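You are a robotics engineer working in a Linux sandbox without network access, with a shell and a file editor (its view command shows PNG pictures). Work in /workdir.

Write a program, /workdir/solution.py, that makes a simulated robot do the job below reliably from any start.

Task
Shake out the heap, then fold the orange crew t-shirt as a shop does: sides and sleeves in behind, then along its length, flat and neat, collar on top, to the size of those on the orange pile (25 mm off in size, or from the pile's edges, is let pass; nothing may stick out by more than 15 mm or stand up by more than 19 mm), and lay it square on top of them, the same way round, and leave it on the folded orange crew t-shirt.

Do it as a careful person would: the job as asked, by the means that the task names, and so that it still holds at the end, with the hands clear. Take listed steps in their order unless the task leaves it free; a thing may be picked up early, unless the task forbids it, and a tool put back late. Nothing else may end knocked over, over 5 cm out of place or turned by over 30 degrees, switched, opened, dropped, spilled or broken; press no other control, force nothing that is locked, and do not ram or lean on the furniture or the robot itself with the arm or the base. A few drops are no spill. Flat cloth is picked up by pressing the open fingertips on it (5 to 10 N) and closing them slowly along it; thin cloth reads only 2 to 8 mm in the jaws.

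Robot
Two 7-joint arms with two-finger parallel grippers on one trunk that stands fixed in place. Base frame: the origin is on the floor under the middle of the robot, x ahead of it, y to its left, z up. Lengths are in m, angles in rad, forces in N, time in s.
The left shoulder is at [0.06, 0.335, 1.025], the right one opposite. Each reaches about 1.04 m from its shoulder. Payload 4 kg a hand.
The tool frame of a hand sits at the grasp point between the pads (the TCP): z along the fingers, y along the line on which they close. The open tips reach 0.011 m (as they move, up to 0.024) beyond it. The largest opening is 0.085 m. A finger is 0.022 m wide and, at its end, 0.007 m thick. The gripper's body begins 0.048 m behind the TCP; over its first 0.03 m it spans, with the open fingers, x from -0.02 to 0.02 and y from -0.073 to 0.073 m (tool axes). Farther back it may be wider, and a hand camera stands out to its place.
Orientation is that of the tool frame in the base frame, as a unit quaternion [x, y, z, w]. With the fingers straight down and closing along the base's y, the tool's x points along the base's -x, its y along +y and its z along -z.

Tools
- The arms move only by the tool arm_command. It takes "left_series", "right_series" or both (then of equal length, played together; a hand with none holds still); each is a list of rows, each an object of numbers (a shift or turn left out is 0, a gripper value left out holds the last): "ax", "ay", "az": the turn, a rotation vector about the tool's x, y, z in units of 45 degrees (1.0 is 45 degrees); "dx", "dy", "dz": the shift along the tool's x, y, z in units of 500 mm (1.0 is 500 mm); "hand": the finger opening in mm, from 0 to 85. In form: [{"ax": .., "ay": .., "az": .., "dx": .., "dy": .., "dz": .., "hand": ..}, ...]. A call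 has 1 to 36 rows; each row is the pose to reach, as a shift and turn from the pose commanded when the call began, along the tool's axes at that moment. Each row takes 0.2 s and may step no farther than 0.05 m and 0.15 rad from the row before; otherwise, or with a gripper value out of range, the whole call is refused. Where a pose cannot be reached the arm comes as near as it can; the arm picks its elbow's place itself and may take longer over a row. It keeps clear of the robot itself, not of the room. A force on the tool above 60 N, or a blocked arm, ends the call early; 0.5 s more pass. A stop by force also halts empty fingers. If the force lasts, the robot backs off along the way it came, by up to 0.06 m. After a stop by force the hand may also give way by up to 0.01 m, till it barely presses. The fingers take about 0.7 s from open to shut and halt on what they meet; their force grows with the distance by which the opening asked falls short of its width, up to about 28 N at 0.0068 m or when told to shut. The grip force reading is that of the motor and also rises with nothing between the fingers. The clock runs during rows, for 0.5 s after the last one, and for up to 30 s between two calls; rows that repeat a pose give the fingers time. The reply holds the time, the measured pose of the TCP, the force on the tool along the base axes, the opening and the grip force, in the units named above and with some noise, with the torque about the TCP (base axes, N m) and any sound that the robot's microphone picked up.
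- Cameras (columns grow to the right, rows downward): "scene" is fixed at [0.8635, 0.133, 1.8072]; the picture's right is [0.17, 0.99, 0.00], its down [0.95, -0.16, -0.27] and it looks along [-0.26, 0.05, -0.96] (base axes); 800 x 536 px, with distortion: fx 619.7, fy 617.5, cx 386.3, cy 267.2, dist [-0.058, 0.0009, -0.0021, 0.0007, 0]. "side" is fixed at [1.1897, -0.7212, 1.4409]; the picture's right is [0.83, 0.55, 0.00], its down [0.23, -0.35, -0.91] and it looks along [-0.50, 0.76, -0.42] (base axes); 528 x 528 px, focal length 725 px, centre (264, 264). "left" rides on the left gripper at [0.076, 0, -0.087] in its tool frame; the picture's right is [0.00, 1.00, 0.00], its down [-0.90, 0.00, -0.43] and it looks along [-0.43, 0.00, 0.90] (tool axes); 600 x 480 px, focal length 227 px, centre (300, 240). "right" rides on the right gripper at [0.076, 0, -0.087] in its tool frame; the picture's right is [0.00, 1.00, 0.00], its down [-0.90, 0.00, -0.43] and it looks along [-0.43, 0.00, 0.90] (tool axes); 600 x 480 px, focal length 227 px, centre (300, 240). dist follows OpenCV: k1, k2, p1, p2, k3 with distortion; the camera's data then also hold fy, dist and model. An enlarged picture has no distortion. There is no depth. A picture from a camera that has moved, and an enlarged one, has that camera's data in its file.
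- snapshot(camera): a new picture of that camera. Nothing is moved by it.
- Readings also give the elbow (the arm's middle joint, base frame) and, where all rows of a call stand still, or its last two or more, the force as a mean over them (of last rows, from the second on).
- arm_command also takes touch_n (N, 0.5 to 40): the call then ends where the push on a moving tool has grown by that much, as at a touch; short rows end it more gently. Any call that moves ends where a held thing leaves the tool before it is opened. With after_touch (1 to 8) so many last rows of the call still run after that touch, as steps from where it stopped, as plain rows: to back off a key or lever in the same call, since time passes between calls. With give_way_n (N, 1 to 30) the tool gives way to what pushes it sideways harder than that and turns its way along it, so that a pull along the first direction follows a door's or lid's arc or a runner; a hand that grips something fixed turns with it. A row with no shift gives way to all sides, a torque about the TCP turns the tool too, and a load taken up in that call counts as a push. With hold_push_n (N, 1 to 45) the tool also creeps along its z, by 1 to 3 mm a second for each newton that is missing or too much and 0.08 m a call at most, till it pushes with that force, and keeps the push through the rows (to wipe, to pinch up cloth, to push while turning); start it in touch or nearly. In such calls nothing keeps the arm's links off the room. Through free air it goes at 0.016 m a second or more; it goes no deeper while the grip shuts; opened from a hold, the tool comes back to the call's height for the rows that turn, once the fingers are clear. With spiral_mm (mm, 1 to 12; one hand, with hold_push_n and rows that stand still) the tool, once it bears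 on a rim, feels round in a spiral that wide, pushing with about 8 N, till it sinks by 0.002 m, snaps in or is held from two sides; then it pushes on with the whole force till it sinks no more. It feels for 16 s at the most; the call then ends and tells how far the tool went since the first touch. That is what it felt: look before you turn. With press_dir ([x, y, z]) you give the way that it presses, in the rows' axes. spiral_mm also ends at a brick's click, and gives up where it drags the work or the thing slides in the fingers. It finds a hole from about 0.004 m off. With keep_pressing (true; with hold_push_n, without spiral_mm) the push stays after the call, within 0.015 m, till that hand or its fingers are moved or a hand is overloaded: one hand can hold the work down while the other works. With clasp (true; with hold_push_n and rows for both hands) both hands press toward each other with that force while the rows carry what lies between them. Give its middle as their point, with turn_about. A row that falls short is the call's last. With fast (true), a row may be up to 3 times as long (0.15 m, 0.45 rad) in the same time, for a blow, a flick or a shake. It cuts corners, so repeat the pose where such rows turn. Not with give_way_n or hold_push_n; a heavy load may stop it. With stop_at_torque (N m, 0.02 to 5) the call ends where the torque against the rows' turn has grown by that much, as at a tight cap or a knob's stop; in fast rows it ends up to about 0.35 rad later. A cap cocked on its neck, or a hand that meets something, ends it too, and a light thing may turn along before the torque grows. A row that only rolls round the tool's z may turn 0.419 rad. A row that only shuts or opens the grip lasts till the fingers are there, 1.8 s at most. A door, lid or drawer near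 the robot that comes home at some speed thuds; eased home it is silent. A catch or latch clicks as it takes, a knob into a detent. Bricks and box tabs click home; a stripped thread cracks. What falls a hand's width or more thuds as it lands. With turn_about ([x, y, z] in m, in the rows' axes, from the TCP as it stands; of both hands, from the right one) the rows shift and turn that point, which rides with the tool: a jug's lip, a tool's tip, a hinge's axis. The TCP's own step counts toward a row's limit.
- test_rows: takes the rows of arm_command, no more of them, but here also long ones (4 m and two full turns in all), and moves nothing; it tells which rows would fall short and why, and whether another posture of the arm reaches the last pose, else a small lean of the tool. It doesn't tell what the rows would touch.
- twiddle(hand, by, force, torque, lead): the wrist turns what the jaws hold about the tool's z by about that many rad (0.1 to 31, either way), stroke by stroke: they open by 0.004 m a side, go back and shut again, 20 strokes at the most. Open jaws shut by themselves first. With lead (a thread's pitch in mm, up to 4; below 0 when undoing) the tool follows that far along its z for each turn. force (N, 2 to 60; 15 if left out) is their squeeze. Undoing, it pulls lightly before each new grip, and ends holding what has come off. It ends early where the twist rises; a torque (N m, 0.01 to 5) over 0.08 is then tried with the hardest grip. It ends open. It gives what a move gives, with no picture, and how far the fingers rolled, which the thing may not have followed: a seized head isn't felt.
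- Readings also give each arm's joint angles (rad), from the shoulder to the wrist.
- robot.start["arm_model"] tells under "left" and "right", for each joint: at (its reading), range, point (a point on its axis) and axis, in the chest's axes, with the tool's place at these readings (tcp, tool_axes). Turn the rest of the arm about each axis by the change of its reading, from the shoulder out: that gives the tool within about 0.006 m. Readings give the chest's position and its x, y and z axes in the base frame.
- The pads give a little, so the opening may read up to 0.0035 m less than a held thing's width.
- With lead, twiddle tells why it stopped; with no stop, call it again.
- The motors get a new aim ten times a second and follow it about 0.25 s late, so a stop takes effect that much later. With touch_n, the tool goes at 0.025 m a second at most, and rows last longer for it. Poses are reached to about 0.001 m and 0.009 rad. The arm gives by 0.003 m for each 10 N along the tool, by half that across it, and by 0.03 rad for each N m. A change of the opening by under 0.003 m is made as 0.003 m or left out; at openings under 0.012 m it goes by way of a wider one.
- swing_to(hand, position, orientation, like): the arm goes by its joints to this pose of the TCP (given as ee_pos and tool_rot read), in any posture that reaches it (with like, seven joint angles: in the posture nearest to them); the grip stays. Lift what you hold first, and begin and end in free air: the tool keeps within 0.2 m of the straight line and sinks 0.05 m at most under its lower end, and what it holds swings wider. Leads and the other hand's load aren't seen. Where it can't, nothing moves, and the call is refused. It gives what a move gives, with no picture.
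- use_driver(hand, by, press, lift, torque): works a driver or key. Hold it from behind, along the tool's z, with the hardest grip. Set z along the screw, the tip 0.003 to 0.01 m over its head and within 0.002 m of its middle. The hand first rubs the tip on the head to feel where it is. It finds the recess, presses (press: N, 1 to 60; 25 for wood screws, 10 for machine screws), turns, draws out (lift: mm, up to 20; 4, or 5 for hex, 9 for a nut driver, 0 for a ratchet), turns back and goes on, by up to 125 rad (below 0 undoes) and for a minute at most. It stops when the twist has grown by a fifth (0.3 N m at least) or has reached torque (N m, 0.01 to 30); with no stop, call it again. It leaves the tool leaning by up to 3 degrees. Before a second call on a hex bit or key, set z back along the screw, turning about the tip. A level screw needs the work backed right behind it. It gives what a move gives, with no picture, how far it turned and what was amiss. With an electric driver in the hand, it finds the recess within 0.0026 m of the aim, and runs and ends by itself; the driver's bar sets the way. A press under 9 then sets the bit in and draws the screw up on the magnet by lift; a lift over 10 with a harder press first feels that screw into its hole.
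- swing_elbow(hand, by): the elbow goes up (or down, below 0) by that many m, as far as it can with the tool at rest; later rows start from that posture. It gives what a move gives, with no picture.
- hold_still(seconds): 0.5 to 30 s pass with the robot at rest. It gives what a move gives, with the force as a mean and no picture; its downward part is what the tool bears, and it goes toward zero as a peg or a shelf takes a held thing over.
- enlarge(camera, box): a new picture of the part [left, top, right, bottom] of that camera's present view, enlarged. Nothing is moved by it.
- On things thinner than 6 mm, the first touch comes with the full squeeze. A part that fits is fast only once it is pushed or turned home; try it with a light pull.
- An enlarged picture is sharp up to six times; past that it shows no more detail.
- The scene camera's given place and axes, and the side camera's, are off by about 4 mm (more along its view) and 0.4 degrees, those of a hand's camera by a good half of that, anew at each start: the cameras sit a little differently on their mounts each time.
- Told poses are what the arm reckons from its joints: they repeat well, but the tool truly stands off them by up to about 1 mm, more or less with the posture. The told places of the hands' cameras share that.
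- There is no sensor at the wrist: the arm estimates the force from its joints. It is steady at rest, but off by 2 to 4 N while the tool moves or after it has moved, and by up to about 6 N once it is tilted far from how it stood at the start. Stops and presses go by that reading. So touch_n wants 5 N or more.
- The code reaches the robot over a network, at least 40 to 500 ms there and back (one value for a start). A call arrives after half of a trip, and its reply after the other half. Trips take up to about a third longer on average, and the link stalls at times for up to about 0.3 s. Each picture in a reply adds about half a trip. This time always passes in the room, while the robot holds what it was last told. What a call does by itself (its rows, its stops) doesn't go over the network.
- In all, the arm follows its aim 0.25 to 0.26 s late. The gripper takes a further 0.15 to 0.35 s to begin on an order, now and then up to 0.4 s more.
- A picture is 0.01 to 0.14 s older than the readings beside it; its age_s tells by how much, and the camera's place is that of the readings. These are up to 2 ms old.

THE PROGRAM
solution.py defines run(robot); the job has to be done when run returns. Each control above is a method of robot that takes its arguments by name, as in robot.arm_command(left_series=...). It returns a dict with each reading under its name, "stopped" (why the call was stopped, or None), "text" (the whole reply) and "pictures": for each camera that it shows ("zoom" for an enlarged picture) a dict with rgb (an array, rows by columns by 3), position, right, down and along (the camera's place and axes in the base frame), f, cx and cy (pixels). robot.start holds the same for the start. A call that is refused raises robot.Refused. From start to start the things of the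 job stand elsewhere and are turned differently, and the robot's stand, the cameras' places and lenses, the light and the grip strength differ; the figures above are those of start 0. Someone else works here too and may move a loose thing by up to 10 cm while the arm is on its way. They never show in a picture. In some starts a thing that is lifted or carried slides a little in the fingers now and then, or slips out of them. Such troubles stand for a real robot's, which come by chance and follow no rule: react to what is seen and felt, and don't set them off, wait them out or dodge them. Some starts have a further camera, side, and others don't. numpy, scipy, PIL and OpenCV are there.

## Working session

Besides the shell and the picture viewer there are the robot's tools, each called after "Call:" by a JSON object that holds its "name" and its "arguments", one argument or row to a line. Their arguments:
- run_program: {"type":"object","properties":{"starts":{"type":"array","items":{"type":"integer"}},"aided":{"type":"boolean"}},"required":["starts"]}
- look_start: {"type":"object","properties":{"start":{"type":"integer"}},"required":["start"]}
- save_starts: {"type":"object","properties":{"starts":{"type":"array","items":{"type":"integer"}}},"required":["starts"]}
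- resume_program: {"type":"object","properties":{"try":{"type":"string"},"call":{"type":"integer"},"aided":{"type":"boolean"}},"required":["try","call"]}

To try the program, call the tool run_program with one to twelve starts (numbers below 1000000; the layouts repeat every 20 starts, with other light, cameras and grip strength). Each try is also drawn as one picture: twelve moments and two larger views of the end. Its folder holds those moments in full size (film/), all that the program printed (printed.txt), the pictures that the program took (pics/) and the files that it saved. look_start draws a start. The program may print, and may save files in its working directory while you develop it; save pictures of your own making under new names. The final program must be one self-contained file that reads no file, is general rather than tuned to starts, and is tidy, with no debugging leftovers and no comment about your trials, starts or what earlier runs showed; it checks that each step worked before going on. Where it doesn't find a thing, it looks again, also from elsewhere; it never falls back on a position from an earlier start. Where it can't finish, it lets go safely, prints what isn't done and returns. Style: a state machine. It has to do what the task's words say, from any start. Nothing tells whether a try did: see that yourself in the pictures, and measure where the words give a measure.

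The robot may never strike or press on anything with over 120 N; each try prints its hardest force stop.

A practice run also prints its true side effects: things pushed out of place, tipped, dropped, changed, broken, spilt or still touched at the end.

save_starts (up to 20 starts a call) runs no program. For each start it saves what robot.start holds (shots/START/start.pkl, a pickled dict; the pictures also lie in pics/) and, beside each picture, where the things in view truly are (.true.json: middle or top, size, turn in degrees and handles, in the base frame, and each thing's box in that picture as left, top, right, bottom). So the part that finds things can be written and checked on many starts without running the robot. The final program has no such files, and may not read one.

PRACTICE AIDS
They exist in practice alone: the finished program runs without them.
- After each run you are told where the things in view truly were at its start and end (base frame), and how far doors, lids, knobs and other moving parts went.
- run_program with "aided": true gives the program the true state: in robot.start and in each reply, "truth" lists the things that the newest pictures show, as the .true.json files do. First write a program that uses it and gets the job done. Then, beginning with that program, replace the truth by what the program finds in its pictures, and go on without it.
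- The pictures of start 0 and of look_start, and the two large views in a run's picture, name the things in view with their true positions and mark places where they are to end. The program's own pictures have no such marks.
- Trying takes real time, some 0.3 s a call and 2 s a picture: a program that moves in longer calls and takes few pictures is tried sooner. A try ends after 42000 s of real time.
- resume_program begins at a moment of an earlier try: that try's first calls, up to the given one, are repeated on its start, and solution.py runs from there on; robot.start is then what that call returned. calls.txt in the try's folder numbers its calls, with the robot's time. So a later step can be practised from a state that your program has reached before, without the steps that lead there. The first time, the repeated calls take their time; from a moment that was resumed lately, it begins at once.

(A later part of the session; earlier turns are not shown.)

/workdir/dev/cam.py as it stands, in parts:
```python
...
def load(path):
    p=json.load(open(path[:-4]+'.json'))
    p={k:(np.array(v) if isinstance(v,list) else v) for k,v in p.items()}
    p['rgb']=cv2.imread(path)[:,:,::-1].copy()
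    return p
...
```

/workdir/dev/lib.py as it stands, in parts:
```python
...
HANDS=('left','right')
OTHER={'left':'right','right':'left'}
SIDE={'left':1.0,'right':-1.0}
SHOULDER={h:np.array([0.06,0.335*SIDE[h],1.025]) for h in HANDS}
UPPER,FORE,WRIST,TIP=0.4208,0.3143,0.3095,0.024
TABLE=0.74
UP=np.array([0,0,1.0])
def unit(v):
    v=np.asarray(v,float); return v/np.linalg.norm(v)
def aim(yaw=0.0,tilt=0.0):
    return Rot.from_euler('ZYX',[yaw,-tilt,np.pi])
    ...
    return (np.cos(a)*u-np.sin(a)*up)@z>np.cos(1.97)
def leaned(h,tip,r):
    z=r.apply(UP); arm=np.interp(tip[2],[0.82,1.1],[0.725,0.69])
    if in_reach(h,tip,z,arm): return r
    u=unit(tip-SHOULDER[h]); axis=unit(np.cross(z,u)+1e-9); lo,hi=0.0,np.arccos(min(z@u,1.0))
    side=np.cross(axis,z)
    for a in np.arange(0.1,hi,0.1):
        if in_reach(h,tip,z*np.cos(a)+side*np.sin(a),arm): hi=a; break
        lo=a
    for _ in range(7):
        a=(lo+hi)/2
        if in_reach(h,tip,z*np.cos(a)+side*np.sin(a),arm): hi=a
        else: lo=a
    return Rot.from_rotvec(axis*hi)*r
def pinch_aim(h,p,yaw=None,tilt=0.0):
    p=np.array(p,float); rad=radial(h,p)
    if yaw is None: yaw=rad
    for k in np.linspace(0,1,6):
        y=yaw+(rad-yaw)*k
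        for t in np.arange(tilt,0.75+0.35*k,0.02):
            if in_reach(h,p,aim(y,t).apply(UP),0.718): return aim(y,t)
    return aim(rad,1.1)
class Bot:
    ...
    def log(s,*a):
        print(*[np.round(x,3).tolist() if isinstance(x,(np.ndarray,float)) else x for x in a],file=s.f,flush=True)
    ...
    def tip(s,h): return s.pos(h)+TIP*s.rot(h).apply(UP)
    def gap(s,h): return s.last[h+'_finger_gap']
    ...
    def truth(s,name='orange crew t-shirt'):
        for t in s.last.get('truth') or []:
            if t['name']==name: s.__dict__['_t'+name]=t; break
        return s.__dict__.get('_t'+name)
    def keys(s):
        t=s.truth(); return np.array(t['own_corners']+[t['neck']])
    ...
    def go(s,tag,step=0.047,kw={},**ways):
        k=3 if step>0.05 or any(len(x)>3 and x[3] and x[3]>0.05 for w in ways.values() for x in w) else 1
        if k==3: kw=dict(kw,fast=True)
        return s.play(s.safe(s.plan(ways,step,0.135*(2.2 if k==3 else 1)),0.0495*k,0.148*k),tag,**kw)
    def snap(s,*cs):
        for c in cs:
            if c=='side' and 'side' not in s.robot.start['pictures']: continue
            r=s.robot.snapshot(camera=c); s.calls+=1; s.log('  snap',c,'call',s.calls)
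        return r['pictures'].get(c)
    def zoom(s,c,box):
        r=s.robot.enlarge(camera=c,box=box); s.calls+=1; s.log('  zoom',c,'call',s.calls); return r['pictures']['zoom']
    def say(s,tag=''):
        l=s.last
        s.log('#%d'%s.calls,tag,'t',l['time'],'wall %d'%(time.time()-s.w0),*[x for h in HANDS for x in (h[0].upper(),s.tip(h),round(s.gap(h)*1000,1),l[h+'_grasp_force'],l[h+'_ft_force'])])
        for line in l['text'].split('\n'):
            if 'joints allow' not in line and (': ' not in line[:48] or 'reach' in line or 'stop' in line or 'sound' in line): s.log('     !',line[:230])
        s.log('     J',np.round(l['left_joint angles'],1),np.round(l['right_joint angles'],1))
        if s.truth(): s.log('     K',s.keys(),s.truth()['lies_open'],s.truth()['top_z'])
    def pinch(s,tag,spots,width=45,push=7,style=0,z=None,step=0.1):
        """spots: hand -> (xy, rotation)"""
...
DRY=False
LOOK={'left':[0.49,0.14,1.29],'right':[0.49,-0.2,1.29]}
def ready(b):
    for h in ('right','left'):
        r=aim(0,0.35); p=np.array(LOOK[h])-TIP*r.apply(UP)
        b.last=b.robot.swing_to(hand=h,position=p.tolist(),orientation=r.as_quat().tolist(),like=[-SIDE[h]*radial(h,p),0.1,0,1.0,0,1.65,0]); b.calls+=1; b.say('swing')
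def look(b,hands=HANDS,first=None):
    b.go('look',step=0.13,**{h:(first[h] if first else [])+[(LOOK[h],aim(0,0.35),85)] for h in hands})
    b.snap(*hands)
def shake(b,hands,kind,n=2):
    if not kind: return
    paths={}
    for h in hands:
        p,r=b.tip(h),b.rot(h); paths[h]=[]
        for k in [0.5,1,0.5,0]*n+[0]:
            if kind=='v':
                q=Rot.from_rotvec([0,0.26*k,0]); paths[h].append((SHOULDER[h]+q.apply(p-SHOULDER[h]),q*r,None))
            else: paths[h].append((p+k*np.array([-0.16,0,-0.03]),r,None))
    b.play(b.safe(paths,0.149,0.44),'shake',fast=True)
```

```bash
cd /workdir; python3 - <<'EOF'
import json,glob,numpy as np
for k in range(20):
    f=sorted(glob.glob(f'shots/{k}/pics/*scene*.true.json'))[0]; T=json.load(open(f))['things']
    for x in T:
        if x['name']=='orange pile':
            c=np.array(x['top'][:2]); a=np.radians(x['yaw']+90)
            u=np.array([np.cos(a),np.sin(a)]); v=np.array([-u[1],u[0]])
            S=np.array([0.06,-0.335,1.025])
            print(k,c,x['size'],round(np.degrees(a)), 'far',round(np.linalg.norm(np.r_[c+0.14*u-0.125*v,0.83]-S),3),'hem',round(np.linalg.norm(np.r_[c+0.08*u-0.125*v,1.38]-S),3))
EOF
```

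```text
0 [0.72  0.431] [0.3, 0.37] 14 far 1.087 hem 1.075
1 [0.661 0.387] [0.3, 0.37] 0 far 0.971 hem 0.973
2 [0.708 0.397] [0.3, 0.37] 9 far 1.042 hem 1.034
3 [0.663 0.452] [0.3, 0.37] 3 far 1.024 hem 1.022
4 [0.713 0.45 ] [0.3, 0.37] 4 far 1.063 hem 1.058
5 [0.717 0.396] [0.3, 0.37] 5 far 1.036 hem 1.03
6 [0.65  0.444] [0.3, 0.37] 6 far 1.018 hem 1.016
7 [0.708 0.422] [0.3, 0.37] 7 far 1.051 hem 1.044
8 [0.673 0.426] [0.3, 0.37] 15 far 1.051 hem 1.042
9 [0.708 0.452] [0.3, 0.37] -17 far 0.993 hem 1.007
10 [0.639 0.456] [0.3, 0.37] 0 far 0.999 hem 1.002
11 [0.658 0.425] [0.3, 0.37] 15 far 1.039 hem 1.031
12 [0.711 0.407] [0.3, 0.37] -6 far 1.003 hem 1.006
13 [0.696 0.407] [0.3, 0.37] 11 far 1.045 hem 1.036
14 [0.715 0.419] [0.3, 0.37] -12 far 0.994 hem 1.002
15 [0.671 0.441] [0.3, 0.37] -21 far 0.946 hem 0.967
16 [0.707 0.412] [0.3, 0.37] 12 far 1.059 hem 1.05
17 [0.648 0.423] [0.3, 0.37] 7 far 1.006 hem 1.003
18 [0.637 0.4  ] [0.3, 0.37] 12 far 0.999 hem 0.993
19 [0.642 0.444] [0.3, 0.37] 1 far 0.997 hem 0.998
```

```bash
cd /workdir; python3 - <<'EOF'
s=open('dev/lib.py').read()
s=s.replace("""    z=r.apply(UP); arm=np.interp(tip[2],[0.82,1.1],[0.725,0.69])
""","""    z=r.apply(UP); arm=np.interp(tip[2],[0.82,1.1],[0.725,0.70])
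    arm=max(arm,min(0.7335,np.linalg.norm(tip-SHOULDER[h])-WRIST-TIP+0.006))
""")
s=s.replace("def leaned(","def reach(h,p): return np.linalg.norm(np.asarray(p)-SHOULDER[h])\ndef leaned(")
open('dev/lib.py','w').write(s)
EOF
cat > dev/e5.py <<'EOF'
VAR={ # first, second point, shake, width, push, style, lay2, side, end yaw
620:('corner','hem','v',45,7,0,'edge','S',0),554:('corner','sleeve','h',35,7,2,'fling','T',1),
544:('corner','sleeve','',45,9,1,'slow','S',0),669:('corner','sleeve','v',55,7,2,'fling','T',0),
588:('corner','hem','h',45,9,2,'edge','T',1),540:('corner','hem','',35,6,0,'away','S',1),
610:('top','low','v',45,7,2,'edge','S',0),597:('top','low','h',45,7,1,'away','T',0),
595:('corner','sleeve','v',35,9,1,'fling','S',1),568:('corner','neck','v',55,9,0,'edge','S',0),
683:('corner','neck','h',45,5,2,'away','T',0),646:('corner','sleeve','v',45,7,0,'slow','T',1)}
YC=-0.13; WALL=8400
def jig(b,h,gs):
    return [(b.tip(h)+0.001*(i%2)*UP,None,g) for i,g in enumerate(gs)]
PARK={'left':([0.55,0.42,1.05],aim(0,0.3),85),'right':([0.5,-0.56,1.05],aim(-0.2,0.3),85)}
def run(robot):
    b=Bot(robot); b.say('start')
    v=VAR[round(robot.start['pictures']['scene']['f'])]; b.log(*v)
    try: body(b,*v)
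    except Exception as e:
        import traceback; b.log(traceback.format_exc()); print('error',e)
        b.snap('scene','side','left','right')
def held(b,h):
    if DRY: return
    if b.gap(h)<0.0007: raise RuntimeError('nothing in '+h)
def hang(b,h,L,sh,first=()):
    """h holds; hang, shake and lay the low end on the table at the other hand's side"""
    s=SIDE[h]; o=OTHER[h]; y0=YC-s*0.2
    ways={h:[(b.tip(h)+0.08*UP,None,None,0.04)]*(not first)+list(first)+[([0.6,y0+s*0.1,min(TABLE+L+0.1,1.62)],aim(-0.4*s,1.2))]}
    b.go('hang',step=0.12,**ways); held(b,h)
    shake(b,[h],sh,1)
    L=b.tip(h)[2]-b.keys()[:4,2].min() if not DRY else L
    b.log('L',L); top=min(TABLE+L,1.62); run=min(L-0.2,0.42)
    b.go('trail',step=0.09,**{h:[([0.62,y0-s*0.03,top+0.02],),([0.62,y0+s*run,top-run],aim(0,0.7))],o:[(),([0.5,y0-s*0.1,1.05],aim(0,0.3),85)]})
    b.snap(o,'scene')
def body(b,first,second,sh,width,push,style,lay2,side,eyaw):
    def late():
        if time.time()-b.w0>WALL: raise RuntimeError('wall time')
    ready(b); b.snap('left','right')
    t=b.truth(); c=np.array(t['centre'])
    b.go('park',step=0.13,left=[PARK['left']],right=[([c[0],c[1],TABLE+0.24],aim(0.4,0.1))])
    if first=='top':
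        g=np.array([c[0],c[1],t['top_z']-0.06+0.15*DRY])
        b.go('heap',right=[(g,),(g+0.001*UP,None,0),(g,),(g+0.001*UP,),(g,)]); i0=None
    else:
        i0=int(np.argmax(np.linalg.norm((b.keys()[:4]-c)[:,:2],axis=1))); k=b.keys()[i0]; p=k[:2]+0.012*unit((c-k)[:2])
        b.pinch('corner',{'right':(p,pinch_aim('right',[*p,TABLE]))},45,7,style)
    hang(b,'right',0.5 if first=='top' else 0.78,sh)
    def take(h,which):
        K=b.keys(); o=OTHER[h]
        i={'low':int(np.argmax(SIDE[h]*K[:4,1])),'hem':int(np.argmax(SIDE[h]*K[:2,1])),'sleeve':3 if i0!=3 else 2,'neck':4}[which]
        k=K[i].copy()
        if DRY: k=np.array([0.62,YC+SIDE[h]*0.15,TABLE])
        b.log('take',i,k); p=k[:2]+0.012*unit((b.tip(o)-k)[:2])
        if k[2]>TABLE+0.03 or np.linalg.norm((b.tip(o)-k)[:2])<0.2: return False
        b.pinch('take',{h:(p,pinch_aim(h,[*p,TABLE]))},45,7,style); return True
    if second=='neck':
        b.go('drop',step=0.08,right=[([0.62,-0.45,TABLE+0.06],aim(0,0.3))]); b.go('let go',right=jig(b,'right',[50,50,50])+[PARK['right']]); b.snap('scene')
        if not take('left','neck'): raise RuntimeError('neck')
        b.go('hang',step=0.12,left=[(b.tip('left')+0.08*UP,None,None,0.04),([0.6,YC,1.55],aim(-0.4,1.2))]); held(b,'left'); shake(b,['left'],sh,2); b.snap('scene','side')
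        lay(b,{'left':YC},0.64,'slow')
    else:
        if not take('left',second):
            b.go('more',step=0.08,right=[(b.tip('right')+[0,-0.1,-0.14],)])
            if not take('left',second): raise RuntimeError('second')
        if first=='top':
            b.go('swap',step=0.1,left=[(b.tip('left')+0.1*UP,None,None,0.04)]*4,right=jig(b,'right',[60,60,60])+[PARK['right']])
            hang(b,'left',0.78,sh)
            if not take('right','low'): raise RuntimeError('third')
        d=0.28 if second=='sleeve' else 0.33
        b.go('both',step=0.1,**{h:[(b.tip(h)+0.08*UP,None,None,0.04),([0.62,YC+SIDE[h]*d,1.48 if second=='sleeve' else 1.35],aim(0,1.0))] for h in HANDS})
        for h in HANDS: held(b,h)
        d=taut(b,0.1)
        b.snap('scene','side'); shake(b,HANDS,sh,2 if second=='sleeve' else 1)
        if second=='sleeve': lay(b,{h:YC+SIDE[h]*d for h in HANDS},0.56,lay2,0.52)
        else: lay(b,{h:YC-0.02+SIDE[h]*min(d,0.34) for h in HANDS},0.48,'slow',0.46)
    late()
    t=b.truth(); K=b.keys()
    if second!='sleeve' or t['lies_open']<0.8:
        if DRY: K[:2]=[[0.45,0.2,0.92],[0.8,-0.05,0.92]]
        il=int(K[1,1]>K[0,1]); idx={'left':il,'right':1-il}
        if K[:2,2].min()<0.73 or np.linalg.norm(K[0]-K[1])<0.12: raise RuntimeError('hem corners not to be had')
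        sp={}
        for h in HANDS:
            k=K[idx[h]]; p=k[:2]+0.012*unit((K[1-idx[h]]-k)[:2])+0.012*unit((np.array(t['centre'])-k)[:2])
            p=SHOULDER[h][:2]+unit(p-SHOULDER[h][:2])*min(1.0,np.linalg.norm(p-SHOULDER[h][:2])); sp[h]=(p,pinch_aim(h,[*p,TABLE],0.0))
        if np.linalg.norm(K[0]-K[1])<0.2:
            b.go('clear',step=0.13,right=[PARK['right']]); b.pinch('hem',{'left':sp['left']},width,push,style)
            b.go('aside',step=0.08,left=[(b.tip('left')+[0,0.15,0.12],)]); p=b.keys()[idx['right']][:2]+0.012*unit((np.array(b.truth()['centre'])-b.keys()[idx['right']])[:2])
            sp={'right':(p,pinch_aim('right',[*p,TABLE],0.0))}
        b.pinch('hem',sp,width,push,style); b.snap('left','right')
        b.go('hem up',step=0.12,**{h:[(b.tip(h)+0.08*UP,None,None,0.04),([0.62,YC+SIDE[h]*0.2,1.5],aim(0,1.1))] for h in HANDS})
        b.snap('scene')
        for h in HANDS: held(b,h)
        d=taut(b,0.07); shake(b,HANDS,sh or 'v'); b.snap('scene','side')
        lay(b,{h:YC+SIDE[h]*d for h in HANDS},0.66,lay2 if second!='sleeve' else 'edge')
    late()
    b.zoom('right',[150,20,450,290])
    K=b.keys()
    if DRY: K=np.array([[1.0,0.11,0],[1.0,-0.37,0],[0.52,-0.45,0],[0.52,0.19,0],[0.39,-0.13,0]])
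    K=K[:,:2]; o=(K[0]+K[1])/2; u=unit(K[4]-o); v=np.array([-u[1],u[0]]); v=v*np.sign(v[1]); L=(K[4]-o)@u
    uv=np.c_[(K-o)@u,(K-o)@v]; b.log('frame',o,u,'L',L,'keys',uv)
    hem={h:uv[:2][np.argmax(SIDE[h]*uv[:2,1])]+[0.02,-SIDE[h]*0.015] for h in HANDS}
    for h in HANDS: hem[h][0]=max(hem[h][0],o[0]-0.97)
    slv={h:uv[2:4][np.argmax(SIDE[h]*uv[2:4,1])]+[-0.025,-SIDE[h]*0.02] for h in HANDS}
    W=lambda q:o+q[0]*u+q[1]*v
    def fold(tag,jobs,land=0.012,high=0.7,yaw=0.0):
        jobs={h:j for h,j in jobs.items() if np.linalg.norm(j[0]-SHOULDER[h][:2])<1.01 and np.linalg.norm(j[1]-SHOULDER[h][:2])<1.02 and abs(j[0][1]-YC)>0.15}
        if not jobs: return
        b.pinch(tag,{h:(j[0],pinch_aim(h,[*j[0],TABLE],yaw)) for h,j in jobs.items()},width,push,style)
        ways={}
        for h,(p,q) in jobs.items():
            R=np.linalg.norm(q-p)/2
            ways[h]=[([*(p+(q-p)*(1-np.cos(a))/2),TABLE+land*a/np.pi+0.006+high*R*np.sin(a)],None,None,0.045) for a in np.linspace(0,np.pi,7)[1:]]
        b.go(tag+' arc',**ways); b.snap('scene',*jobs)
        b.go(tag+' off',**{h:jig(b,h,[35,35,35])+[(b.tip(h)+0.09*UP,)] for h in jobs}); b.snap('scene')
    mir=lambda q,h:(W(q),W([q[0],SIDE[h]*0.29-q[1]]))
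    if side=='S':
        for h in HANDS: fold('side',{h:mir(hem[h],h),OTHER[h]:mir(slv[OTHER[h]],OTHER[h])})
    else:
        for h in HANDS:
            far,near=(hem,slv) if u[0]<0 else (slv,hem)
            b.go('clear',step=0.12,**{g:[([0.55,-0.13+SIDE[g]*0.25,TABLE+0.2],aim(0,0.3))] for g in HANDS})
            fold('side',{h:mir(far[h],h),OTHER[h]:mir(near[h],h)})
    look(b); b.snap('scene','side'); b.zoom('right',[150,20,450,290])
    late()
    a=min(L-0.035,(o[0]-0.425)/max(-u[0],0.1))
    b.pinch('top',{h:(W([a,SIDE[h]*0.122]),pinch_aim(h,[*W([a,SIDE[h]*0.122]),TABLE],SIDE[h]*-0.9*eyaw)) for h in HANDS},width,push,style,TABLE+0.006); b.snap('left','right')
    P=next((t for t in b.robot.start.get('truth',[]) if t['name']=='orange pile'),dict(top=[0.71,0.42,0.785],yaw=-80))
    c=np.array(P['top']); ang=np.radians(P['yaw']+90); pu=np.array([np.cos(ang),np.sin(ang),0]); pv=np.cross(UP,pu); c[2]+=0.17*DRY
    def at(s,z,t,st=None):
        out={}
        for h in HANDS:
            p=c+s*pu+SIDE[h]*0.122*pv+z*UP; p[2]=min(p[2],1.45)
            while reach(h,p)>1.058: p=p-0.003*pu
            out[h]=(p,aim(ang+(0.3 if h=='right' else -0.1),t),None,st)
        return out
    total=L+0.02; tail=total-0.372-0.015; sh_=-0.186+tail; up=a-tail
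    b.go('peel',step=0.09,**{h:[(b.tip(h)+[0.03,0,0.08],None,None,0.04),(b.tip(h)+[0.25,0,0.35],aim(0,0.5)),([0.7,b.tip(h)[1],min(TABLE+a+0.09,1.45)],aim(0,1.0))] for h in HANDS})
    b.snap('scene','side')
    for h in HANDS: held(b,h)
    b.go('over',step=0.07,**{h:[at(sh_,a+0.03,1.1)[h]] for h in HANDS}); b.snap('scene','side')
    b.go('down',step=0.04,**{h:[at(sh_-0.01,a,1.1)[h],at(sh_-0.07,a-0.03,1.0)[h],at(-0.2,up+0.015,0.6)[h]] for h in HANDS}); b.snap('scene','side')
    e=0.186-(total-a)
    b.go('fold',step=0.04,**{h:[at(-0.02,up*0.68,0.6)[h],at(e-0.03,0.09,0.7)[h],at(e,0.025,0.7)[h]] for h in HANDS}); b.snap('scene','side','left','right')
    b.go('off',**{h:jig(b,h,[40,40,40])+[(b.tip(h)+0.1*UP-0.02*pu,)] for h in HANDS})
    b.go('see',step=0.12,left=[([0.5,c[1],1.15],aim(0,0.3),85)],right=[([0.6,-0.1,1.1],aim(0.3,0.6),85)]); b.snap('scene','side','left'); b.zoom('left',[150,20,450,290])
def taut(b,more):
    y={h:b.tip(h) for h in HANDS}
    b.go('taut',step=0.005,kw=dict(touch_n=5),**{h:[(y[h]+[0,SIDE[h]*(0.01 if DRY else more),0],)] for h in HANDS})
    d=np.linalg.norm(b.tip('left')-b.tip('right'))/2-0.008; b.log('half',d)
    b.go('ease',**{h:[(b.tip(h)-[0,SIDE[h]*0.008,0],)] for h in HANDS})
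    return d
def lay(b,ys,L,kind,x1=0.43):
    def at(x,z,t,st=None): return {h:([x,y,max(TABLE+z-(0.17 if DRY and z>0.3 else 0),TABLE+0.02)],aim(0,t),None,st) for h,y in ys.items()}
    if kind=='fling': seq=[at(0.5,L+0.08,0.9,0.07),at(0.88,L+0.02,1.2,0.145),at(0.85,0.3,0.9,0.145),at(x1+0.17,0.1,0.5,0.1),at(x1,0.025,0.2,0.06)]
    elif kind=='slow': seq=[at(0.97,L+0.05,1.3,0.08),at(0.95,L-0.03,1.3,0.05),at(x1,0.025,0.2,0.06)]
    elif kind=='away': seq=[at(0.41,L+0.06,0.8,0.08),at(0.43,L-0.02,0.8,0.05),at(1.02,0.025,0.9,0.06)]
    else: seq=[at(0.36,L+0.06,0.6,0.08),at(0.37,0.35,0.1,0.1),at(0.5,0.12,0.1,0.07),at(0.9,0.06,0.6,0.06),at(1.02,0.025,0.9,0.04)]
    b.go('lay',**{h:[q[h] for q in seq] for h in ys})
    b.snap('scene')
    b.go('let go',**{h:jig(b,h,[45,45,45])+[(b.tip(h)+[-0.02,0,0.08],)] for h in ys})
    look(b); b.snap('scene','side')
EOF
cat dev/lib.py dev/e5.py > solution.py; echo "DRY=True; TABLE=0.91" >> solution.py; python3 dev/mock0.py 0 1 2 4 6 7 8 9 11 12 13 15
```

```text
0 116 s; shortfalls 0
error short right
1 80 s; shortfalls 6
2 109 s; shortfalls 0
4 124 s; shortfalls 0
6 125 s; shortfalls 0
7 111 s; shortfalls 0
8 132 s; shortfalls 1
9 131 s; shortfalls 1
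11 114 s; shortfalls 0
12 122 s; shortfalls 1
13 127 s; shortfalls 1
15 121 s; shortfalls 0
```

```bash
cd /workdir; cat > dev/lj.sh <<'EOF'
#!/bin/bash
grep -v -e '  snap' -e '  zoom' -e '^     K' "$1/log.txt" | sed -e 's/, /,/g' -e 's/\b0\./\./g' | awk '/^#/{printf "%s %s %s %s %s ",$1,$2,$3,$4,$5; next} {print}' | cut -c1-170
EOF
chmod +x dev/lj.sh; python3 dev/mock0.py 1 >/dev/null; dev/lj.sh /tmp/m | grep -B3 -A1 'out of' | head -30; for k in 8 12; do python3 dev/mock0.py $k >/dev/null; dev/lj.sh /tmp/m | grep -B1 -A1 'out of'; done;  python3 dev/mock0.py 0; dev/lj.sh /tmp/m
```

```text
#43 look[5] t 73.8 wall      J [.9,.3,.6,.8,-.0,1.8,-.3] [2.8,-.3,2.0,.9,.5,1.8,-.5]
frame [1.0,-.13] [-1.0,.0] L .61 keys [[.0,.24],[.0,-.24],[.48,-.32],[.48,.32],[.61,.0]]
#49 clear[3] t 76.3 wall      J [.9,.3,.6,1.3,-.1,1.3,-.3] [2.2,-.3,2.0,1.4,.3,1.3,-.1]
#50 side over[9] t 79.4      ! right out of reach row 3 .039 .13
     ! right out of reach row 4 .116 .35
     ! right out of reach row 5 .184 .49
     ! right out of reach row 6 .198 .57
     ! right out of reach row 7 .203 .58
     ! right out of reach row 8 .207 .59
     J [.4,1.2,.5,.5,-.4,.7,-.1] [3.1,-1.1,1.5,1.2,1.4,1.5,-1.7]
L .78
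#17 trail[11] t 42.0 wall      ! left out of reach row 2 .012 .00
     J [.9,.3,.4,1.3,.3,1.0,-.6] [-.0,.1,.3,1.7,-.1,1.1,.4]
#19 shake[9] t 40.5 wall      J [1.0,.3,.1,.7,.5,.8,-.5] [-.2,.2,.4,1.6,-.2,1.1,.5]
#22 lay[19] t 47.1 wall      ! left out of reach row 5 .029 .00
     J [.8,.7,-.3,1.2,.4,1.2,-1.2] [-.2,.2,.4,1.6,-.2,1.1,.5]
0 116 s; shortfalls 0
#0 start t .0 wall      J [.0,.6,.8,1.2,-.4,1.4,-2.4] [.7,.3,-.1,1.5,.0,1.3,2.4]
corner hem v 45 7 0 edge S 0
#1 swing t 7.5 wall      J [.0,.6,.8,1.2,-.4,1.4,-2.4] [.4,.2,.0,.8,.1,1.8,-.3]
#2 swing t 15.0 wall      J [.5,.3,.0,.7,.2,1.8,-.5] [.4,.2,.0,.8,.1,1.8,-.3]
#5 park[3] t 17.1 wall      J [-.0,.2,.3,1.6,-.2,1.1,.3] [.5,.6,-.1,.6,.1,1.5,-.1]
#6 corner over[5] t 18.8      J [-.0,.2,.3,1.6,-.2,1.1,.3] [.4,.7,-.1,1.2,.1,1.3,-.0]
#7 corner pinch[6] t 20.7      J [-.0,.2,.3,1.6,-.2,1.1,.3] [.4,.7,-.1,1.2,.1,1.3,-.0]
#8 hang[8] t 23.0 wall      J [-.0,.2,.3,1.6,-.2,1.1,.3] [.5,.2,-.1,.6,.3,.9,-.2]
#9 shake[5] t 24.7 wall      J [-.0,.2,.3,1.6,-.2,1.1,.3] [.6,.2,-.1,.6,.3,.9,-.2]
L .78
#10 trail[9] t 27.3 wall      J [.5,.2,.1,1.6,.1,1.1,-.5] [.2,.1,.3,1.5,-.1,.9,.1]
take 0 [.62,.02,.91]
#13 take over[6] t 30.1      J [.5,.9,-.1,.8,.1,1.5,-.0] [.2,.1,.3,1.5,-.1,.9,.1]
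#14 take pinch[6] t 32.0      J [.5,.9,-.1,.8,.1,1.5,-.0] [.2,.1,.3,1.5,-.1,.9,.1]
#15 both[6] t 34.0 wall      J [.5,.0,.1,1.3,.4,.9,-.5] [-.0,.0,.4,1.3,-.5,.9,.5]
#16 taut[2] t 35.1 wall      J [.5,-.0,.1,1.3,.4,.9,-.5] [-.0,.0,.4,1.3,-.5,1.0,.6]
half .332
#17 ease[1] t 36.0 wall      J [.5,.0,.1,1.3,.4,.9,-.5] [-.0,.0,.4,1.3,-.5,.9,.5]
#20 shake[5] t 38.2 wall      J [.6,.0,.1,1.3,.4,.9,-.5] [-.0,.0,.4,1.3,-.5,.9,.5]
#21 lay[16] t 42.2 wall      J [.5,.2,.0,1.9,.1,.8,-.5] [-.0,.3,.5,1.9,-.3,.8,.7]
#23 let go[5] t 44.2      J [.5,.1,.0,1.8,.1,1.1,-.5] [.0,.1,.6,1.8,-.2,1.1,.6]
#24 look[4] t 46.0 wall      J [.6,.2,.0,.7,.2,1.8,-.5] [.5,.2,.2,.9,.1,1.8,-.3]
#29 hem over[8] t 49.3      J [.4,.4,.0,1.7,-.0,1.0,-.3] [.5,1.1,.2,.5,-.0,1.3,-.4]
#30 hem pinch[6] t 51.2      J [.4,.4,.0,1.7,-.0,1.0,-.3] [.5,1.1,.2,.5,-.0,1.3,-.4]
#33 hem up[8] t 54.0      J [.8,.3,.0,.6,.7,1.3,-.6] [.3,.1,.3,.8,-.1,1.2,.0]
#35 taut[2] t 55.4 wall      J [.8,.2,.0,.7,.7,1.2,-.6] [.2,.1,.3,.8,-.1,1.2,.1]
half .202
#36 ease[1] t 56.3 wall      J [.8,.3,.0,.7,.7,1.3,-.6] [.3,.1,.3,.8,-.1,1.2,.0]
#37 shake[9] t 58.8 wall      J [.8,.3,.1,.7,.7,1.3,-.6] [.3,.1,.4,.8,-.1,1.2,.0]
#40 lay[22] t 64.7 wall      J [.4,1.3,.3,.5,.1,.4,-.5] [.1,1.2,.3,.6,-.4,.5,.2]
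#42 let go[5] t 66.6      J [.4,1.1,.3,.6,.1,.4,-.4] [.1,1.0,.3,.6,-.4,.6,.2]
#43 look[5] t 68.8 wall      J [.7,.2,.2,.8,.1,1.8,-.4] [.7,.2,.4,.9,.0,1.8,-.3]
frame [1.0,-.13] [-1.0,.0] L .61 keys [[.0,.24],[.0,-.24],[.48,-.32],[.48,.32],[.61,.0]]
#49 side over[9] t 72.4      J [.3,1.2,.2,.5,-.0,.7,-.2] [.1,.6,.5,1.5,-.3,1.1,.5]
#50 side pinch[6] t 74.3      J [.3,1.2,.2,.5,-.0,.7,-.2] [.1,.6,.5,1.5,-.3,1.1,.5]
#51 side arc[12] t 77.4      J [.5,1.3,.3,.5,.0,.4,-.5] [.7,.6,.5,1.4,-.3,1.2,-.2]
#55 side off[5] t 79.8      J [.5,1.1,.3,.6,.0,.3,-.4] [.7,.6,.5,1.2,-.2,1.5,-.2]
#57 side over[8] t 82.5      J [.4,.6,.2,1.4,-.1,1.1,-.2] [.0,1.2,.4,.5,-.5,.9,.2]
#58 side pinch[6] t 84.4      J [.4,.6,.2,1.4,-.1,1.1,-.2] [.0,1.2,.4,.5,-.5,.9,.2]
#59 side arc[12] t 87.5      J [.8,1.0,.1,.5,-.1,1.6,-.7] [.3,1.2,.5,.5,-.4,.8,-.1]
#63 side off[5] t 90.0      J [.8,.8,.1,.6,-.1,1.6,-.7] [.3,1.0,.5,.6,-.4,.7,-.0]
#65 look[5] t 92.1 wall      J [.7,.2,.2,.8,.1,1.8,-.4] [.8,.2,.6,.9,-.0,1.8,-.2]
#71 top over[7] t 95.3      J [.8,.5,.1,1.5,-.1,1.1,-.7] [.7,.3,.6,1.9,-.2,1.0,.0]
#72 top pinch[6] t 97.2      J [.8,.5,.1,1.5,-.1,1.1,-.7] [.7,.3,.6,1.9,-.2,1.0,.0]
#75 peel[9] t 100.4 wall      J [.9,.4,.4,.7,.4,1.0,-.6] [.6,.3,.7,.7,-.2,1.2,-.0]
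#78 over[9] t 103.6 wall      J [-.3,.4,.3,.6,-.6,1.1,.4] [.8,.9,.3,.3,-.3,.0,-.0]
#81 down[10] t 106.9 wall      J [-.3,.0,.3,1.1,-.3,1.5,.5] [1.3,.6,.7,.7,-.3,1.1,-.3]
#84 fold[13] t 110.7 wall      J [-.3,.7,.2,1.1,-.6,.6,.7] [.7,1.3,.0,.6,-.4,-.1,.3]
#89 off[6] t 113.6 wall      J [-.3,.6,.3,1.0,-.5,.9,.6] [.7,1.1,.1,.6,-.5,.0,.3]
#90 see[4] t 115.5 wall      J [.0,.1,.3,1.4,-.1,1.4,.3] [1.0,.3,.8,1.6,-.2,.8,.1]
```

```bash
cd /workdir; python3 - <<'EOF'
s=open('dev/lib.py').read()
s=s.replace("""    b.snap(*hands)
def shake""","""    for h in hands:
        j=b.last[h+'_joint angles']
        if abs(j[2])>0.55 or abs(j[4])>0.9 or j[1]<0:
            try: swing(b,h)
            except b.robot.Refused as e: b.log('refused',e)
    b.snap(*hands)
def shake""")
s=s.replace("""def ready(b):
    for h in ('right','left'):
        r=aim(0,0.35); p=np.array(LOOK[h])-TIP*r.apply(UP)
        b.last""","""def ready(b):
    for h in ('right','left'): swing(b,h)
def swing(b,h):
        r=aim(0,0.35); p=np.array(LOOK[h])-TIP*r.apply(UP)
        b.last""")
open('dev/lib.py','w').write(s)
s=open('dev/e5.py').read()
s=s.replace("aim(-0.4*s,1.2))]}","aim(-0.4*s,0.9))]}").replace("top-run],aim(0,0.7))","top-run],aim(0,0.3))")
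s=s.replace("else 1.35],aim(0,1.0))","else 1.35],aim(0,0.6))").replace("1.5],aim(0,1.1))","1.5],aim(0,0.7))").replace("1.55],aim(-0.4,1.2))","1.55],aim(-0.4,0.9))")
s=s.replace("at(0.5,L+0.08,0.9,0.07)","at(0.54,L+0.08,0.5,0.07)").replace("at(0.41,L+0.06,0.8,0.08),at(0.43,L-0.02,0.8,0.05)","at(0.41,L+0.06,0.3,0.08),at(0.43,L-0.02,0.3,0.05)").replace("at(0.36,L+0.06,0.6,0.08)","at(0.36,L+0.06,0.3,0.08)")
s=s.replace("1.45)],aim(0,1.0))","1.45)],aim(0,0.7))").replace("[at(sh_,a+0.03,1.1)[h]]","[at(sh_,a+0.03,0.9)[h]]")
open('dev/e5.py','w').write(s)
EOF
cat dev/lib.py dev/e5.py > solution.py; echo "DRY=True; TABLE=0.91" >> solution.py; python3 dev/mock0.py 0 1 2 4 6 7 8 9 11 12 13 15
```

```text
0 116 s; shortfalls 0
1 130 s; shortfalls 0
2 109 s; shortfalls 0
4 123 s; shortfalls 0
6 138 s; shortfalls 0
7 111 s; shortfalls 0
8 133 s; shortfalls 1
9 146 s; shortfalls 1
11 113 s; shortfalls 0
12 122 s; shortfalls 1
13 128 s; shortfalls 1
15 120 s; shortfalls 0
```

Call:
{"name": "run_program", "arguments": {
  "starts": [0,1,8,12],
  "aided": true
}}

```text
start 0: the program ran to its end; ended at 155 s after 94 calls; force stops 0; side effects: none; picture: runs/006_start0/film.png
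truly, at the start (base frame, m): orange pile top [0.72, 0.431, 0.785], turned -76.0 degrees; orange crew t-shirt middle [0.644, 0.025, 0.781], its own corners (two of the hem, then the upper outer ends) [[0.549, 0.012, 0.749], [0.652, 0.047, 0.741], [0.558, -0.082, 0.748], [0.569, 0.089, 0.741]], the middle of its top edge [0.75, -0.01, 0.744], 12% lying open; folded orange crew t-shirt middle [0.718, 0.436, 0.778], turned -75.0 degrees; folded orange crew t-shirt middle [0.723, 0.432, 0.758], turned -78.0 degrees; shirt board middle [0.72, 0.431, 0.744], turned -76.0 degrees
truly, at the end (base frame, m): orange pile top [0.72, 0.431, 0.785], turned -76.0 degrees; orange crew t-shirt middle [0.644, 0.025, 0.781], its own corners (two of the hem, then the upper outer ends) [[0.549, 0.012, 0.749], [0.652, 0.047, 0.741], [0.558, -0.082, 0.748], [0.569, 0.089, 0.741]], the middle of its top edge [0.75, -0.01, 0.744], 12% lying open

start 1: the program ran to its end; ended at 95 s after 54 calls; force stops 0; side effects: none; picture: runs/006_start1/film.png
truly, at the start (base frame, m): orange pile top [0.661, 0.387, 0.785], turned -90.0 degrees; orange crew t-shirt middle [0.656, -0.005, 0.781], its own corners (two of the hem, then the upper outer ends) [[0.751, 0.007, 0.749], [0.648, -0.027, 0.741], [0.742, 0.102, 0.748], [0.731, -0.07, 0.741]], the middle of its top edge [0.55, 0.029, 0.744], 12% lying open; folded orange crew t-shirt middle [0.661, 0.393, 0.778], turned -89.0 degrees; folded orange crew t-shirt middle [0.667, 0.386, 0.758], turned -91.0 degrees; shirt board middle [0.661, 0.387, 0.744], turned -90.0 degrees
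truly, at the end (base frame, m): orange pile top [0.661, 0.387, 0.785], turned -90.0 degrees; orange crew t-shirt middle [0.656, -0.005, 0.781], its own corners (two of the hem, then the upper outer ends) [[0.751, 0.007, 0.749], [0.648, -0.027, 0.741], [0.742, 0.102, 0.748], [0.731, -0.07, 0.741]], the middle of its top edge [0.55, 0.029, 0.744], 12% lying open; folded orange crew t-shirt middle [0.661, 0.393, 0.778], turned -89.0 degrees; folded orange crew t-shirt middle [0.667, 0.386, 0.758], turned -91.0 degrees; shirt board middle [0.661, 0.387, 0.744], turned -90.0 degrees; masking tape roll middle [1.324, 0.184, 0.96], turned -33.0 degrees; sanding disc box middle [1.356, 0.017, 0.981], turned -88.0 degrees; sanding disc box middle [1.356, 0.017, 0.959], turned -89.0 degrees
error short left

start 8: the program ran to its end; ended at 55 s after 21 calls; force stops 0; side effects: none; picture: runs/006_start8/film.png
truly, at the start (base frame, m): orange pile top [0.673, 0.426, 0.785], turned -75.0 degrees; orange crew t-shirt middle [0.644, 0.025, 0.781], its own corners (two of the hem, then the upper outer ends) [[0.549, 0.012, 0.749], [0.652, 0.047, 0.741], [0.558, -0.082, 0.748], [0.569, 0.089, 0.741]], the middle of its top edge [0.75, -0.01, 0.744], 12% lying open; folded orange crew t-shirt middle [0.671, 0.432, 0.778], turned -74.0 degrees; folded orange crew t-shirt middle [0.675, 0.426, 0.758], turned -77.0 degrees; shirt board middle [0.673, 0.426, 0.744], turned -75.0 degrees
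truly, at the end (base frame, m): orange pile top [0.673, 0.426, 0.785], turned -75.0 degrees; orange crew t-shirt middle [0.644, 0.025, 0.781], its own corners (two of the hem, then the upper outer ends) [[0.549, 0.012, 0.749], [0.652, 0.047, 0.741], [0.558, -0.082, 0.748], [0.569, 0.089, 0.741]], the middle of its top edge [0.75, -0.01, 0.744], 12% lying open
error short left

start 12: the program ran to its end; ended at 53 s after 26 calls; force stops 0; side effects: none; picture: runs/006_start12/film.png
truly, at the start (base frame, m): orange pile top [0.711, 0.407, 0.785], turned -96.0 degrees; orange crew t-shirt middle [0.656, -0.005, 0.781], its own corners (two of the hem, then the upper outer ends) [[0.751, 0.007, 0.749], [0.648, -0.027, 0.741], [0.742, 0.102, 0.748], [0.731, -0.07, 0.741]], the middle of its top edge [0.55, 0.029, 0.744], 12% lying open; folded orange crew t-shirt middle [0.711, 0.413, 0.778], turned -94.0 degrees
truly, at the end (base frame, m): orange pile top [0.711, 0.407, 0.785], turned -96.0 degrees; orange crew t-shirt middle [0.656, -0.005, 0.781], its own corners (two of the hem, then the upper outer ends) [[0.751, 0.007, 0.749], [0.648, -0.027, 0.741], [0.742, 0.102, 0.748], [0.731, -0.07, 0.741]], the middle of its top edge [0.55, 0.029, 0.744], 12% lying open
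error short left
```

```bash
cd /workdir; for k in 1 8 12; do dev/lj.sh runs/006_start$k | grep -B4 -A1 '  ! ' | grep -v -e File -e '\^' | head -12; echo; done; dev/lj.sh runs/006_start0
```

```text
#42 let go[5] t 83.8      J [.5,1.1,.5,.6,-.3,.4,-.3] [.0,1.1,.2,.6,-.2,.6,.1]
#43 look[5] t 87.0 wall      J [.8,.2,.5,.8,.0,1.8,-.4] [.6,.2,.2,.9,.1,1.8,-.3]
frame [1.0,-.13] [-1.0,.0] L .61 keys [[.0,.24],[.0,-.24],[.48,-.32],[.48,.32],[.61,.0]]
#49 clear[3] t 89.0 wall      J [.8,.3,.5,1.3,-.1,1.3,-.4] [.2,.2,.4,1.4,-.1,1.3,.2]
#50 side over[9] t 94.3      ! left hand out of reach,approached as far as the arm can: row 6 (row 6: the arm would meet the other arm; short by .026 m and .052 rad)
     ! right hand out of reach,approached as far as the arm can: row 6 (row 6: the arm would meet the other arm; short by .044 m and .035 rad)
     J [.2,1.1,-.6,.6,.9,.8,-.5] [.9,.8,.2,.7,-.1,1.5,-.7]

#14 swap[14] t 44.0 wall      J [.5,.9,-.0,.6,-.0,1.7,.0] [-.2,.2,.4,1.6,-.2,1.1,.5]
#15 hang[8] t 46.8 wall      J [1.0,.4,.2,.7,.5,.3,-.6] [-.2,.2,.4,1.6,-.2,1.1,.5]
#16 shake[5] t 48.8 wall      J [1.0,.4,.2,.7,.5,.3,-.6] [-.2,.2,.4,1.6,-.2,1.1,.5]
L .78
#17 trail[11] t 52.2 wall      ! left hand out of reach,approached as far as the arm can: row 3 (row 3: joint 4 at its end (1 is at the shoulder); short by .017 m and .07
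     J [.9,.9,.0,.0,.5,.1,-.5] [-.2,.2,.4,1.6,-.2,1.1,.5]

#16 take over[6] t 39.3      J [.5,.9,.0,.8,-.0,1.5,.0] [-.3,.2,.4,1.6,-.2,1.1,.5]
#17 take pinch[6] t 42.9      J [.5,.9,.0,.8,-.0,1.5,.0] [-.3,.2,.4,1.6,-.2,1.1,.5]
#18 hang[7] t 45.8 wall      J [.9,.3,.1,.7,.4,.8,-.4] [-.3,.2,.4,1.6,-.2,1.1,.5]
#19 shake[9] t 48.3 wall      J [.9,.3,.1,.7,.4,.8,-.4] [-.3,.2,.4,1.6,-.2,1.1,.5]
#22 lay[19] t 52.5 wall      ! left hand out of reach,approached as far as the arm can: row 6 (row 6: joint 4 at its end (1 is at the shoulder); short by .049 m and .087 
     J [.5,1.1,.2,.0,.4,.2,-.6] [-.3,.2,.4,1.6,-.2,1.1,.5]

#0 start t .0 wall      J [.0,.6,.8,1.2,-.4,1.4,-2.4] [.7,.3,-.1,1.5,.0,1.3,2.4]
corner hem v 45 7 0 edge S 0
#1 swing t 8.5 wall      J [.0,.6,.8,1.2,-.4,1.4,-2.4] [.5,.2,.2,.9,.1,1.8,-.3]
#2 swing t 15.2 wall      J [.6,.2,.2,.7,.1,1.8,-.4] [.5,.2,.2,.9,.1,1.8,-.3]
#5 park[3] t 18.6 wall      J [.1,.2,.4,1.6,-.2,1.1,.4] [.6,.6,.1,.6,-.0,1.5,-.1]
#6 corner over[5] t 20.6      J [.1,.2,.4,1.6,-.2,1.1,.4] [.5,.7,.0,1.2,-.0,1.2,.0]
#7 corner pinch[6] t 24.3      J [.1,.2,.4,1.6,-.2,1.1,.4] [.5,.7,.0,1.2,-.0,1.2,.0]
#8 hang[8] t 26.9 wall      J [.1,.2,.4,1.6,-.2,1.1,.4] [.6,.2,.0,.6,.2,.9,-.1]
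#9 shake[5] t 28.7 wall      J [.1,.2,.4,1.6,-.2,1.1,.4] [.6,.2,.0,.6,.2,.9,-.1]
L .78
#10 trail[9] t 32.2 wall      J [.6,.2,.2,1.6,.1,1.1,-.4] [.1,.4,.3,.8,-.1,1.6,.1]
take 1 [.62,.02,.91]
#13 take over[6] t 35.5      J [.5,.9,.1,.8,-.1,1.5,.0] [.1,.4,.3,.8,-.1,1.6,.1]
#14 take pinch[6] t 39.0      J [.5,.9,.1,.8,-.1,1.5,.0] [.1,.4,.3,.8,-.1,1.6,.1]
#15 both[6] t 41.8 wall      J [.5,.3,.2,.6,.1,1.6,-.2] [-.2,.3,.2,.6,-.3,1.6,.3]
#16 taut[2] t 43.8 wall      J [.4,.3,.2,.6,.1,1.6,-.2] [-.2,.3,.2,.6,-.3,1.6,.3]
half .331
#17 ease[1] t 44.7 wall      J [.4,.3,.2,.6,.1,1.6,-.2] [-.2,.3,.2,.6,-.3,1.6,.3]
#20 shake[5] t 47.2 wall      J [.4,.3,.2,.6,.1,1.6,-.2] [-.2,.3,.3,.6,-.3,1.6,.3]
#21 lay[16] t 52.1 wall      J [.6,.2,.3,1.9,.0,.8,-.4] [-.2,.2,.2,1.9,-.2,.8,.6]
#23 let go[5] t 54.9      J [.7,.1,.3,1.8,.1,1.1,-.4] [-.2,.1,.3,1.8,-.1,1.1,.5]
#24 look[4] t 57.0 wall      J [.7,.2,.3,.8,.1,1.8,-.4] [.3,.2,-.1,.8,.2,1.8,-.3]
#29 hem over[8] t 61.7      J [.5,.4,.3,1.7,-.1,1.0,-.2] [.4,1.1,-.1,.5,.2,1.3,-.5]
#30 hem pinch[6] t 64.6      J [.5,.4,.3,1.7,-.1,1.0,-.2] [.4,1.1,-.1,.5,.2,1.3,-.5]
#33 hem up[8] t 68.9      J [.8,.2,.3,.7,.4,1.2,-.5] [-.0,.1,-.1,.6,.0,1.3,-.0]
#35 taut[2] t 71.2 wall      J [.8,.2,.3,.7,.3,1.2,-.4] [-.1,.1,-.0,.6,-.0,1.3,.0]
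half .201
#36 ease[1] t 72.3 wall      J [.8,.2,.3,.7,.3,1.2,-.5] [-.0,.1,-.1,.6,.0,1.3,.0]
#37 shake[9] t 75.0 wall      J [.9,.2,.3,.7,.3,1.2,-.4] [-.0,.1,-.0,.6,.0,1.3,.0]
#40 lay[22] t 81.6 wall      J [.4,1.3,.4,.5,-.1,.4,-.4] [-.0,1.2,-.0,.5,.0,.5,.0]
#42 let go[5] t 83.8      J [.4,1.1,.4,.6,-.1,.4,-.4] [-.0,1.1,-.0,.6,.0,.6,.0]
#43 look[5] t 87.2 wall      J [.8,.2,.4,.8,.0,1.8,-.4] [.4,.2,-.0,.9,.1,1.8,-.3]
frame [1.0,-.13] [-1.0,.0] L .61 keys [[.0,.24],[.0,-.24],[.48,-.32],[.48,.32],[.61,.0]]
#49 side over[9] t 92.6      J [.4,1.2,.3,.5,-.2,.7,-.2] [-.1,.5,.1,1.5,-.1,1.1,.3]
#50 side pinch[6] t 94.9      J [.4,1.2,.3,.5,-.2,.7,-.2] [-.1,.5,.1,1.5,-.1,1.1,.3]
#51 side arc[12] t 98.4      J [.6,1.3,.5,.5,-.2,.4,-.4] [.4,.6,.0,1.4,-.0,1.2,-.4]
#55 side off[5] t 101.2      J [.6,1.1,.4,.6,-.2,.3,-.3] [.4,.5,.0,1.2,-.0,1.4,-.4]
#57 side over[8] t 105.2      J [.5,.6,.3,1.5,-.2,1.1,-.1] [-.0,1.2,.0,.4,-.1,.8,.1]
#58 side pinch[6] t 108.9      J [.5,.6,.3,1.5,-.2,1.1,-.1] [-.0,1.2,.0,.4,-.1,.8,.1]
#59 side arc[12] t 112.8      ! left hand out of reach,approached as far as the arm can: row 12 (row 12: the arm would meet the other arm; short by .022 m and .017 rad)
     J [.8,1.0,.3,.5,-.2,1.6,-.7] [.2,1.2,.0,.5,.1,.8,-.2]
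#63 side off[5] t 116.4      J [.8,.8,.3,.6,-.2,1.6,-.7] [.2,1.0,.0,.6,.1,.7,-.2]
#65 look[5] t 119.8 wall      J [.8,.3,.4,.8,.0,1.8,-.4] [.4,.2,-.0,.8,.1,1.8,-.3]
#71 top over[7] t 124.6      J [.9,.5,.3,1.5,-.2,1.1,-.6] [.2,.3,.0,1.9,.0,1.0,-.2]
#72 top pinch[6] t 127.5      J [.9,.5,.3,1.5,-.2,1.1,-.6] [.2,.3,.0,1.9,.0,1.0,-.2]
#75 peel[9] t 131.6 wall      J [.9,.4,.5,.7,.1,1.0,-.5] [.2,.3,.1,.6,.1,1.2,-.1]
#78 over[9] t 136.2 wall      J [-.2,.4,.4,.6,-.6,1.0,.4] [.8,.9,.1,.3,.4,.0,-.5]
#81 down[10] t 140.6 wall      J [-.1,-.0,.4,1.2,-.2,1.4,.3] [1.0,.6,-.1,.6,.3,1.0,-.4]
#84 fold[13] t 145.5 wall      J [-.3,.8,.3,1.1,-.6,.6,.6] [.7,1.4,.0,.3,.3,.1,-.4]
#89 off[6] t 149.8 wall      J [-.2,.7,.3,1.0,-.5,.9,.5] [.7,1.2,.2,.5,.2,-.1,-.5]
#90 see[5] t 153.2 wall      J [.0,.1,.4,1.4,-.1,1.4,.3] [.3,.2,-.1,1.5,.2,.8,-.2]
```

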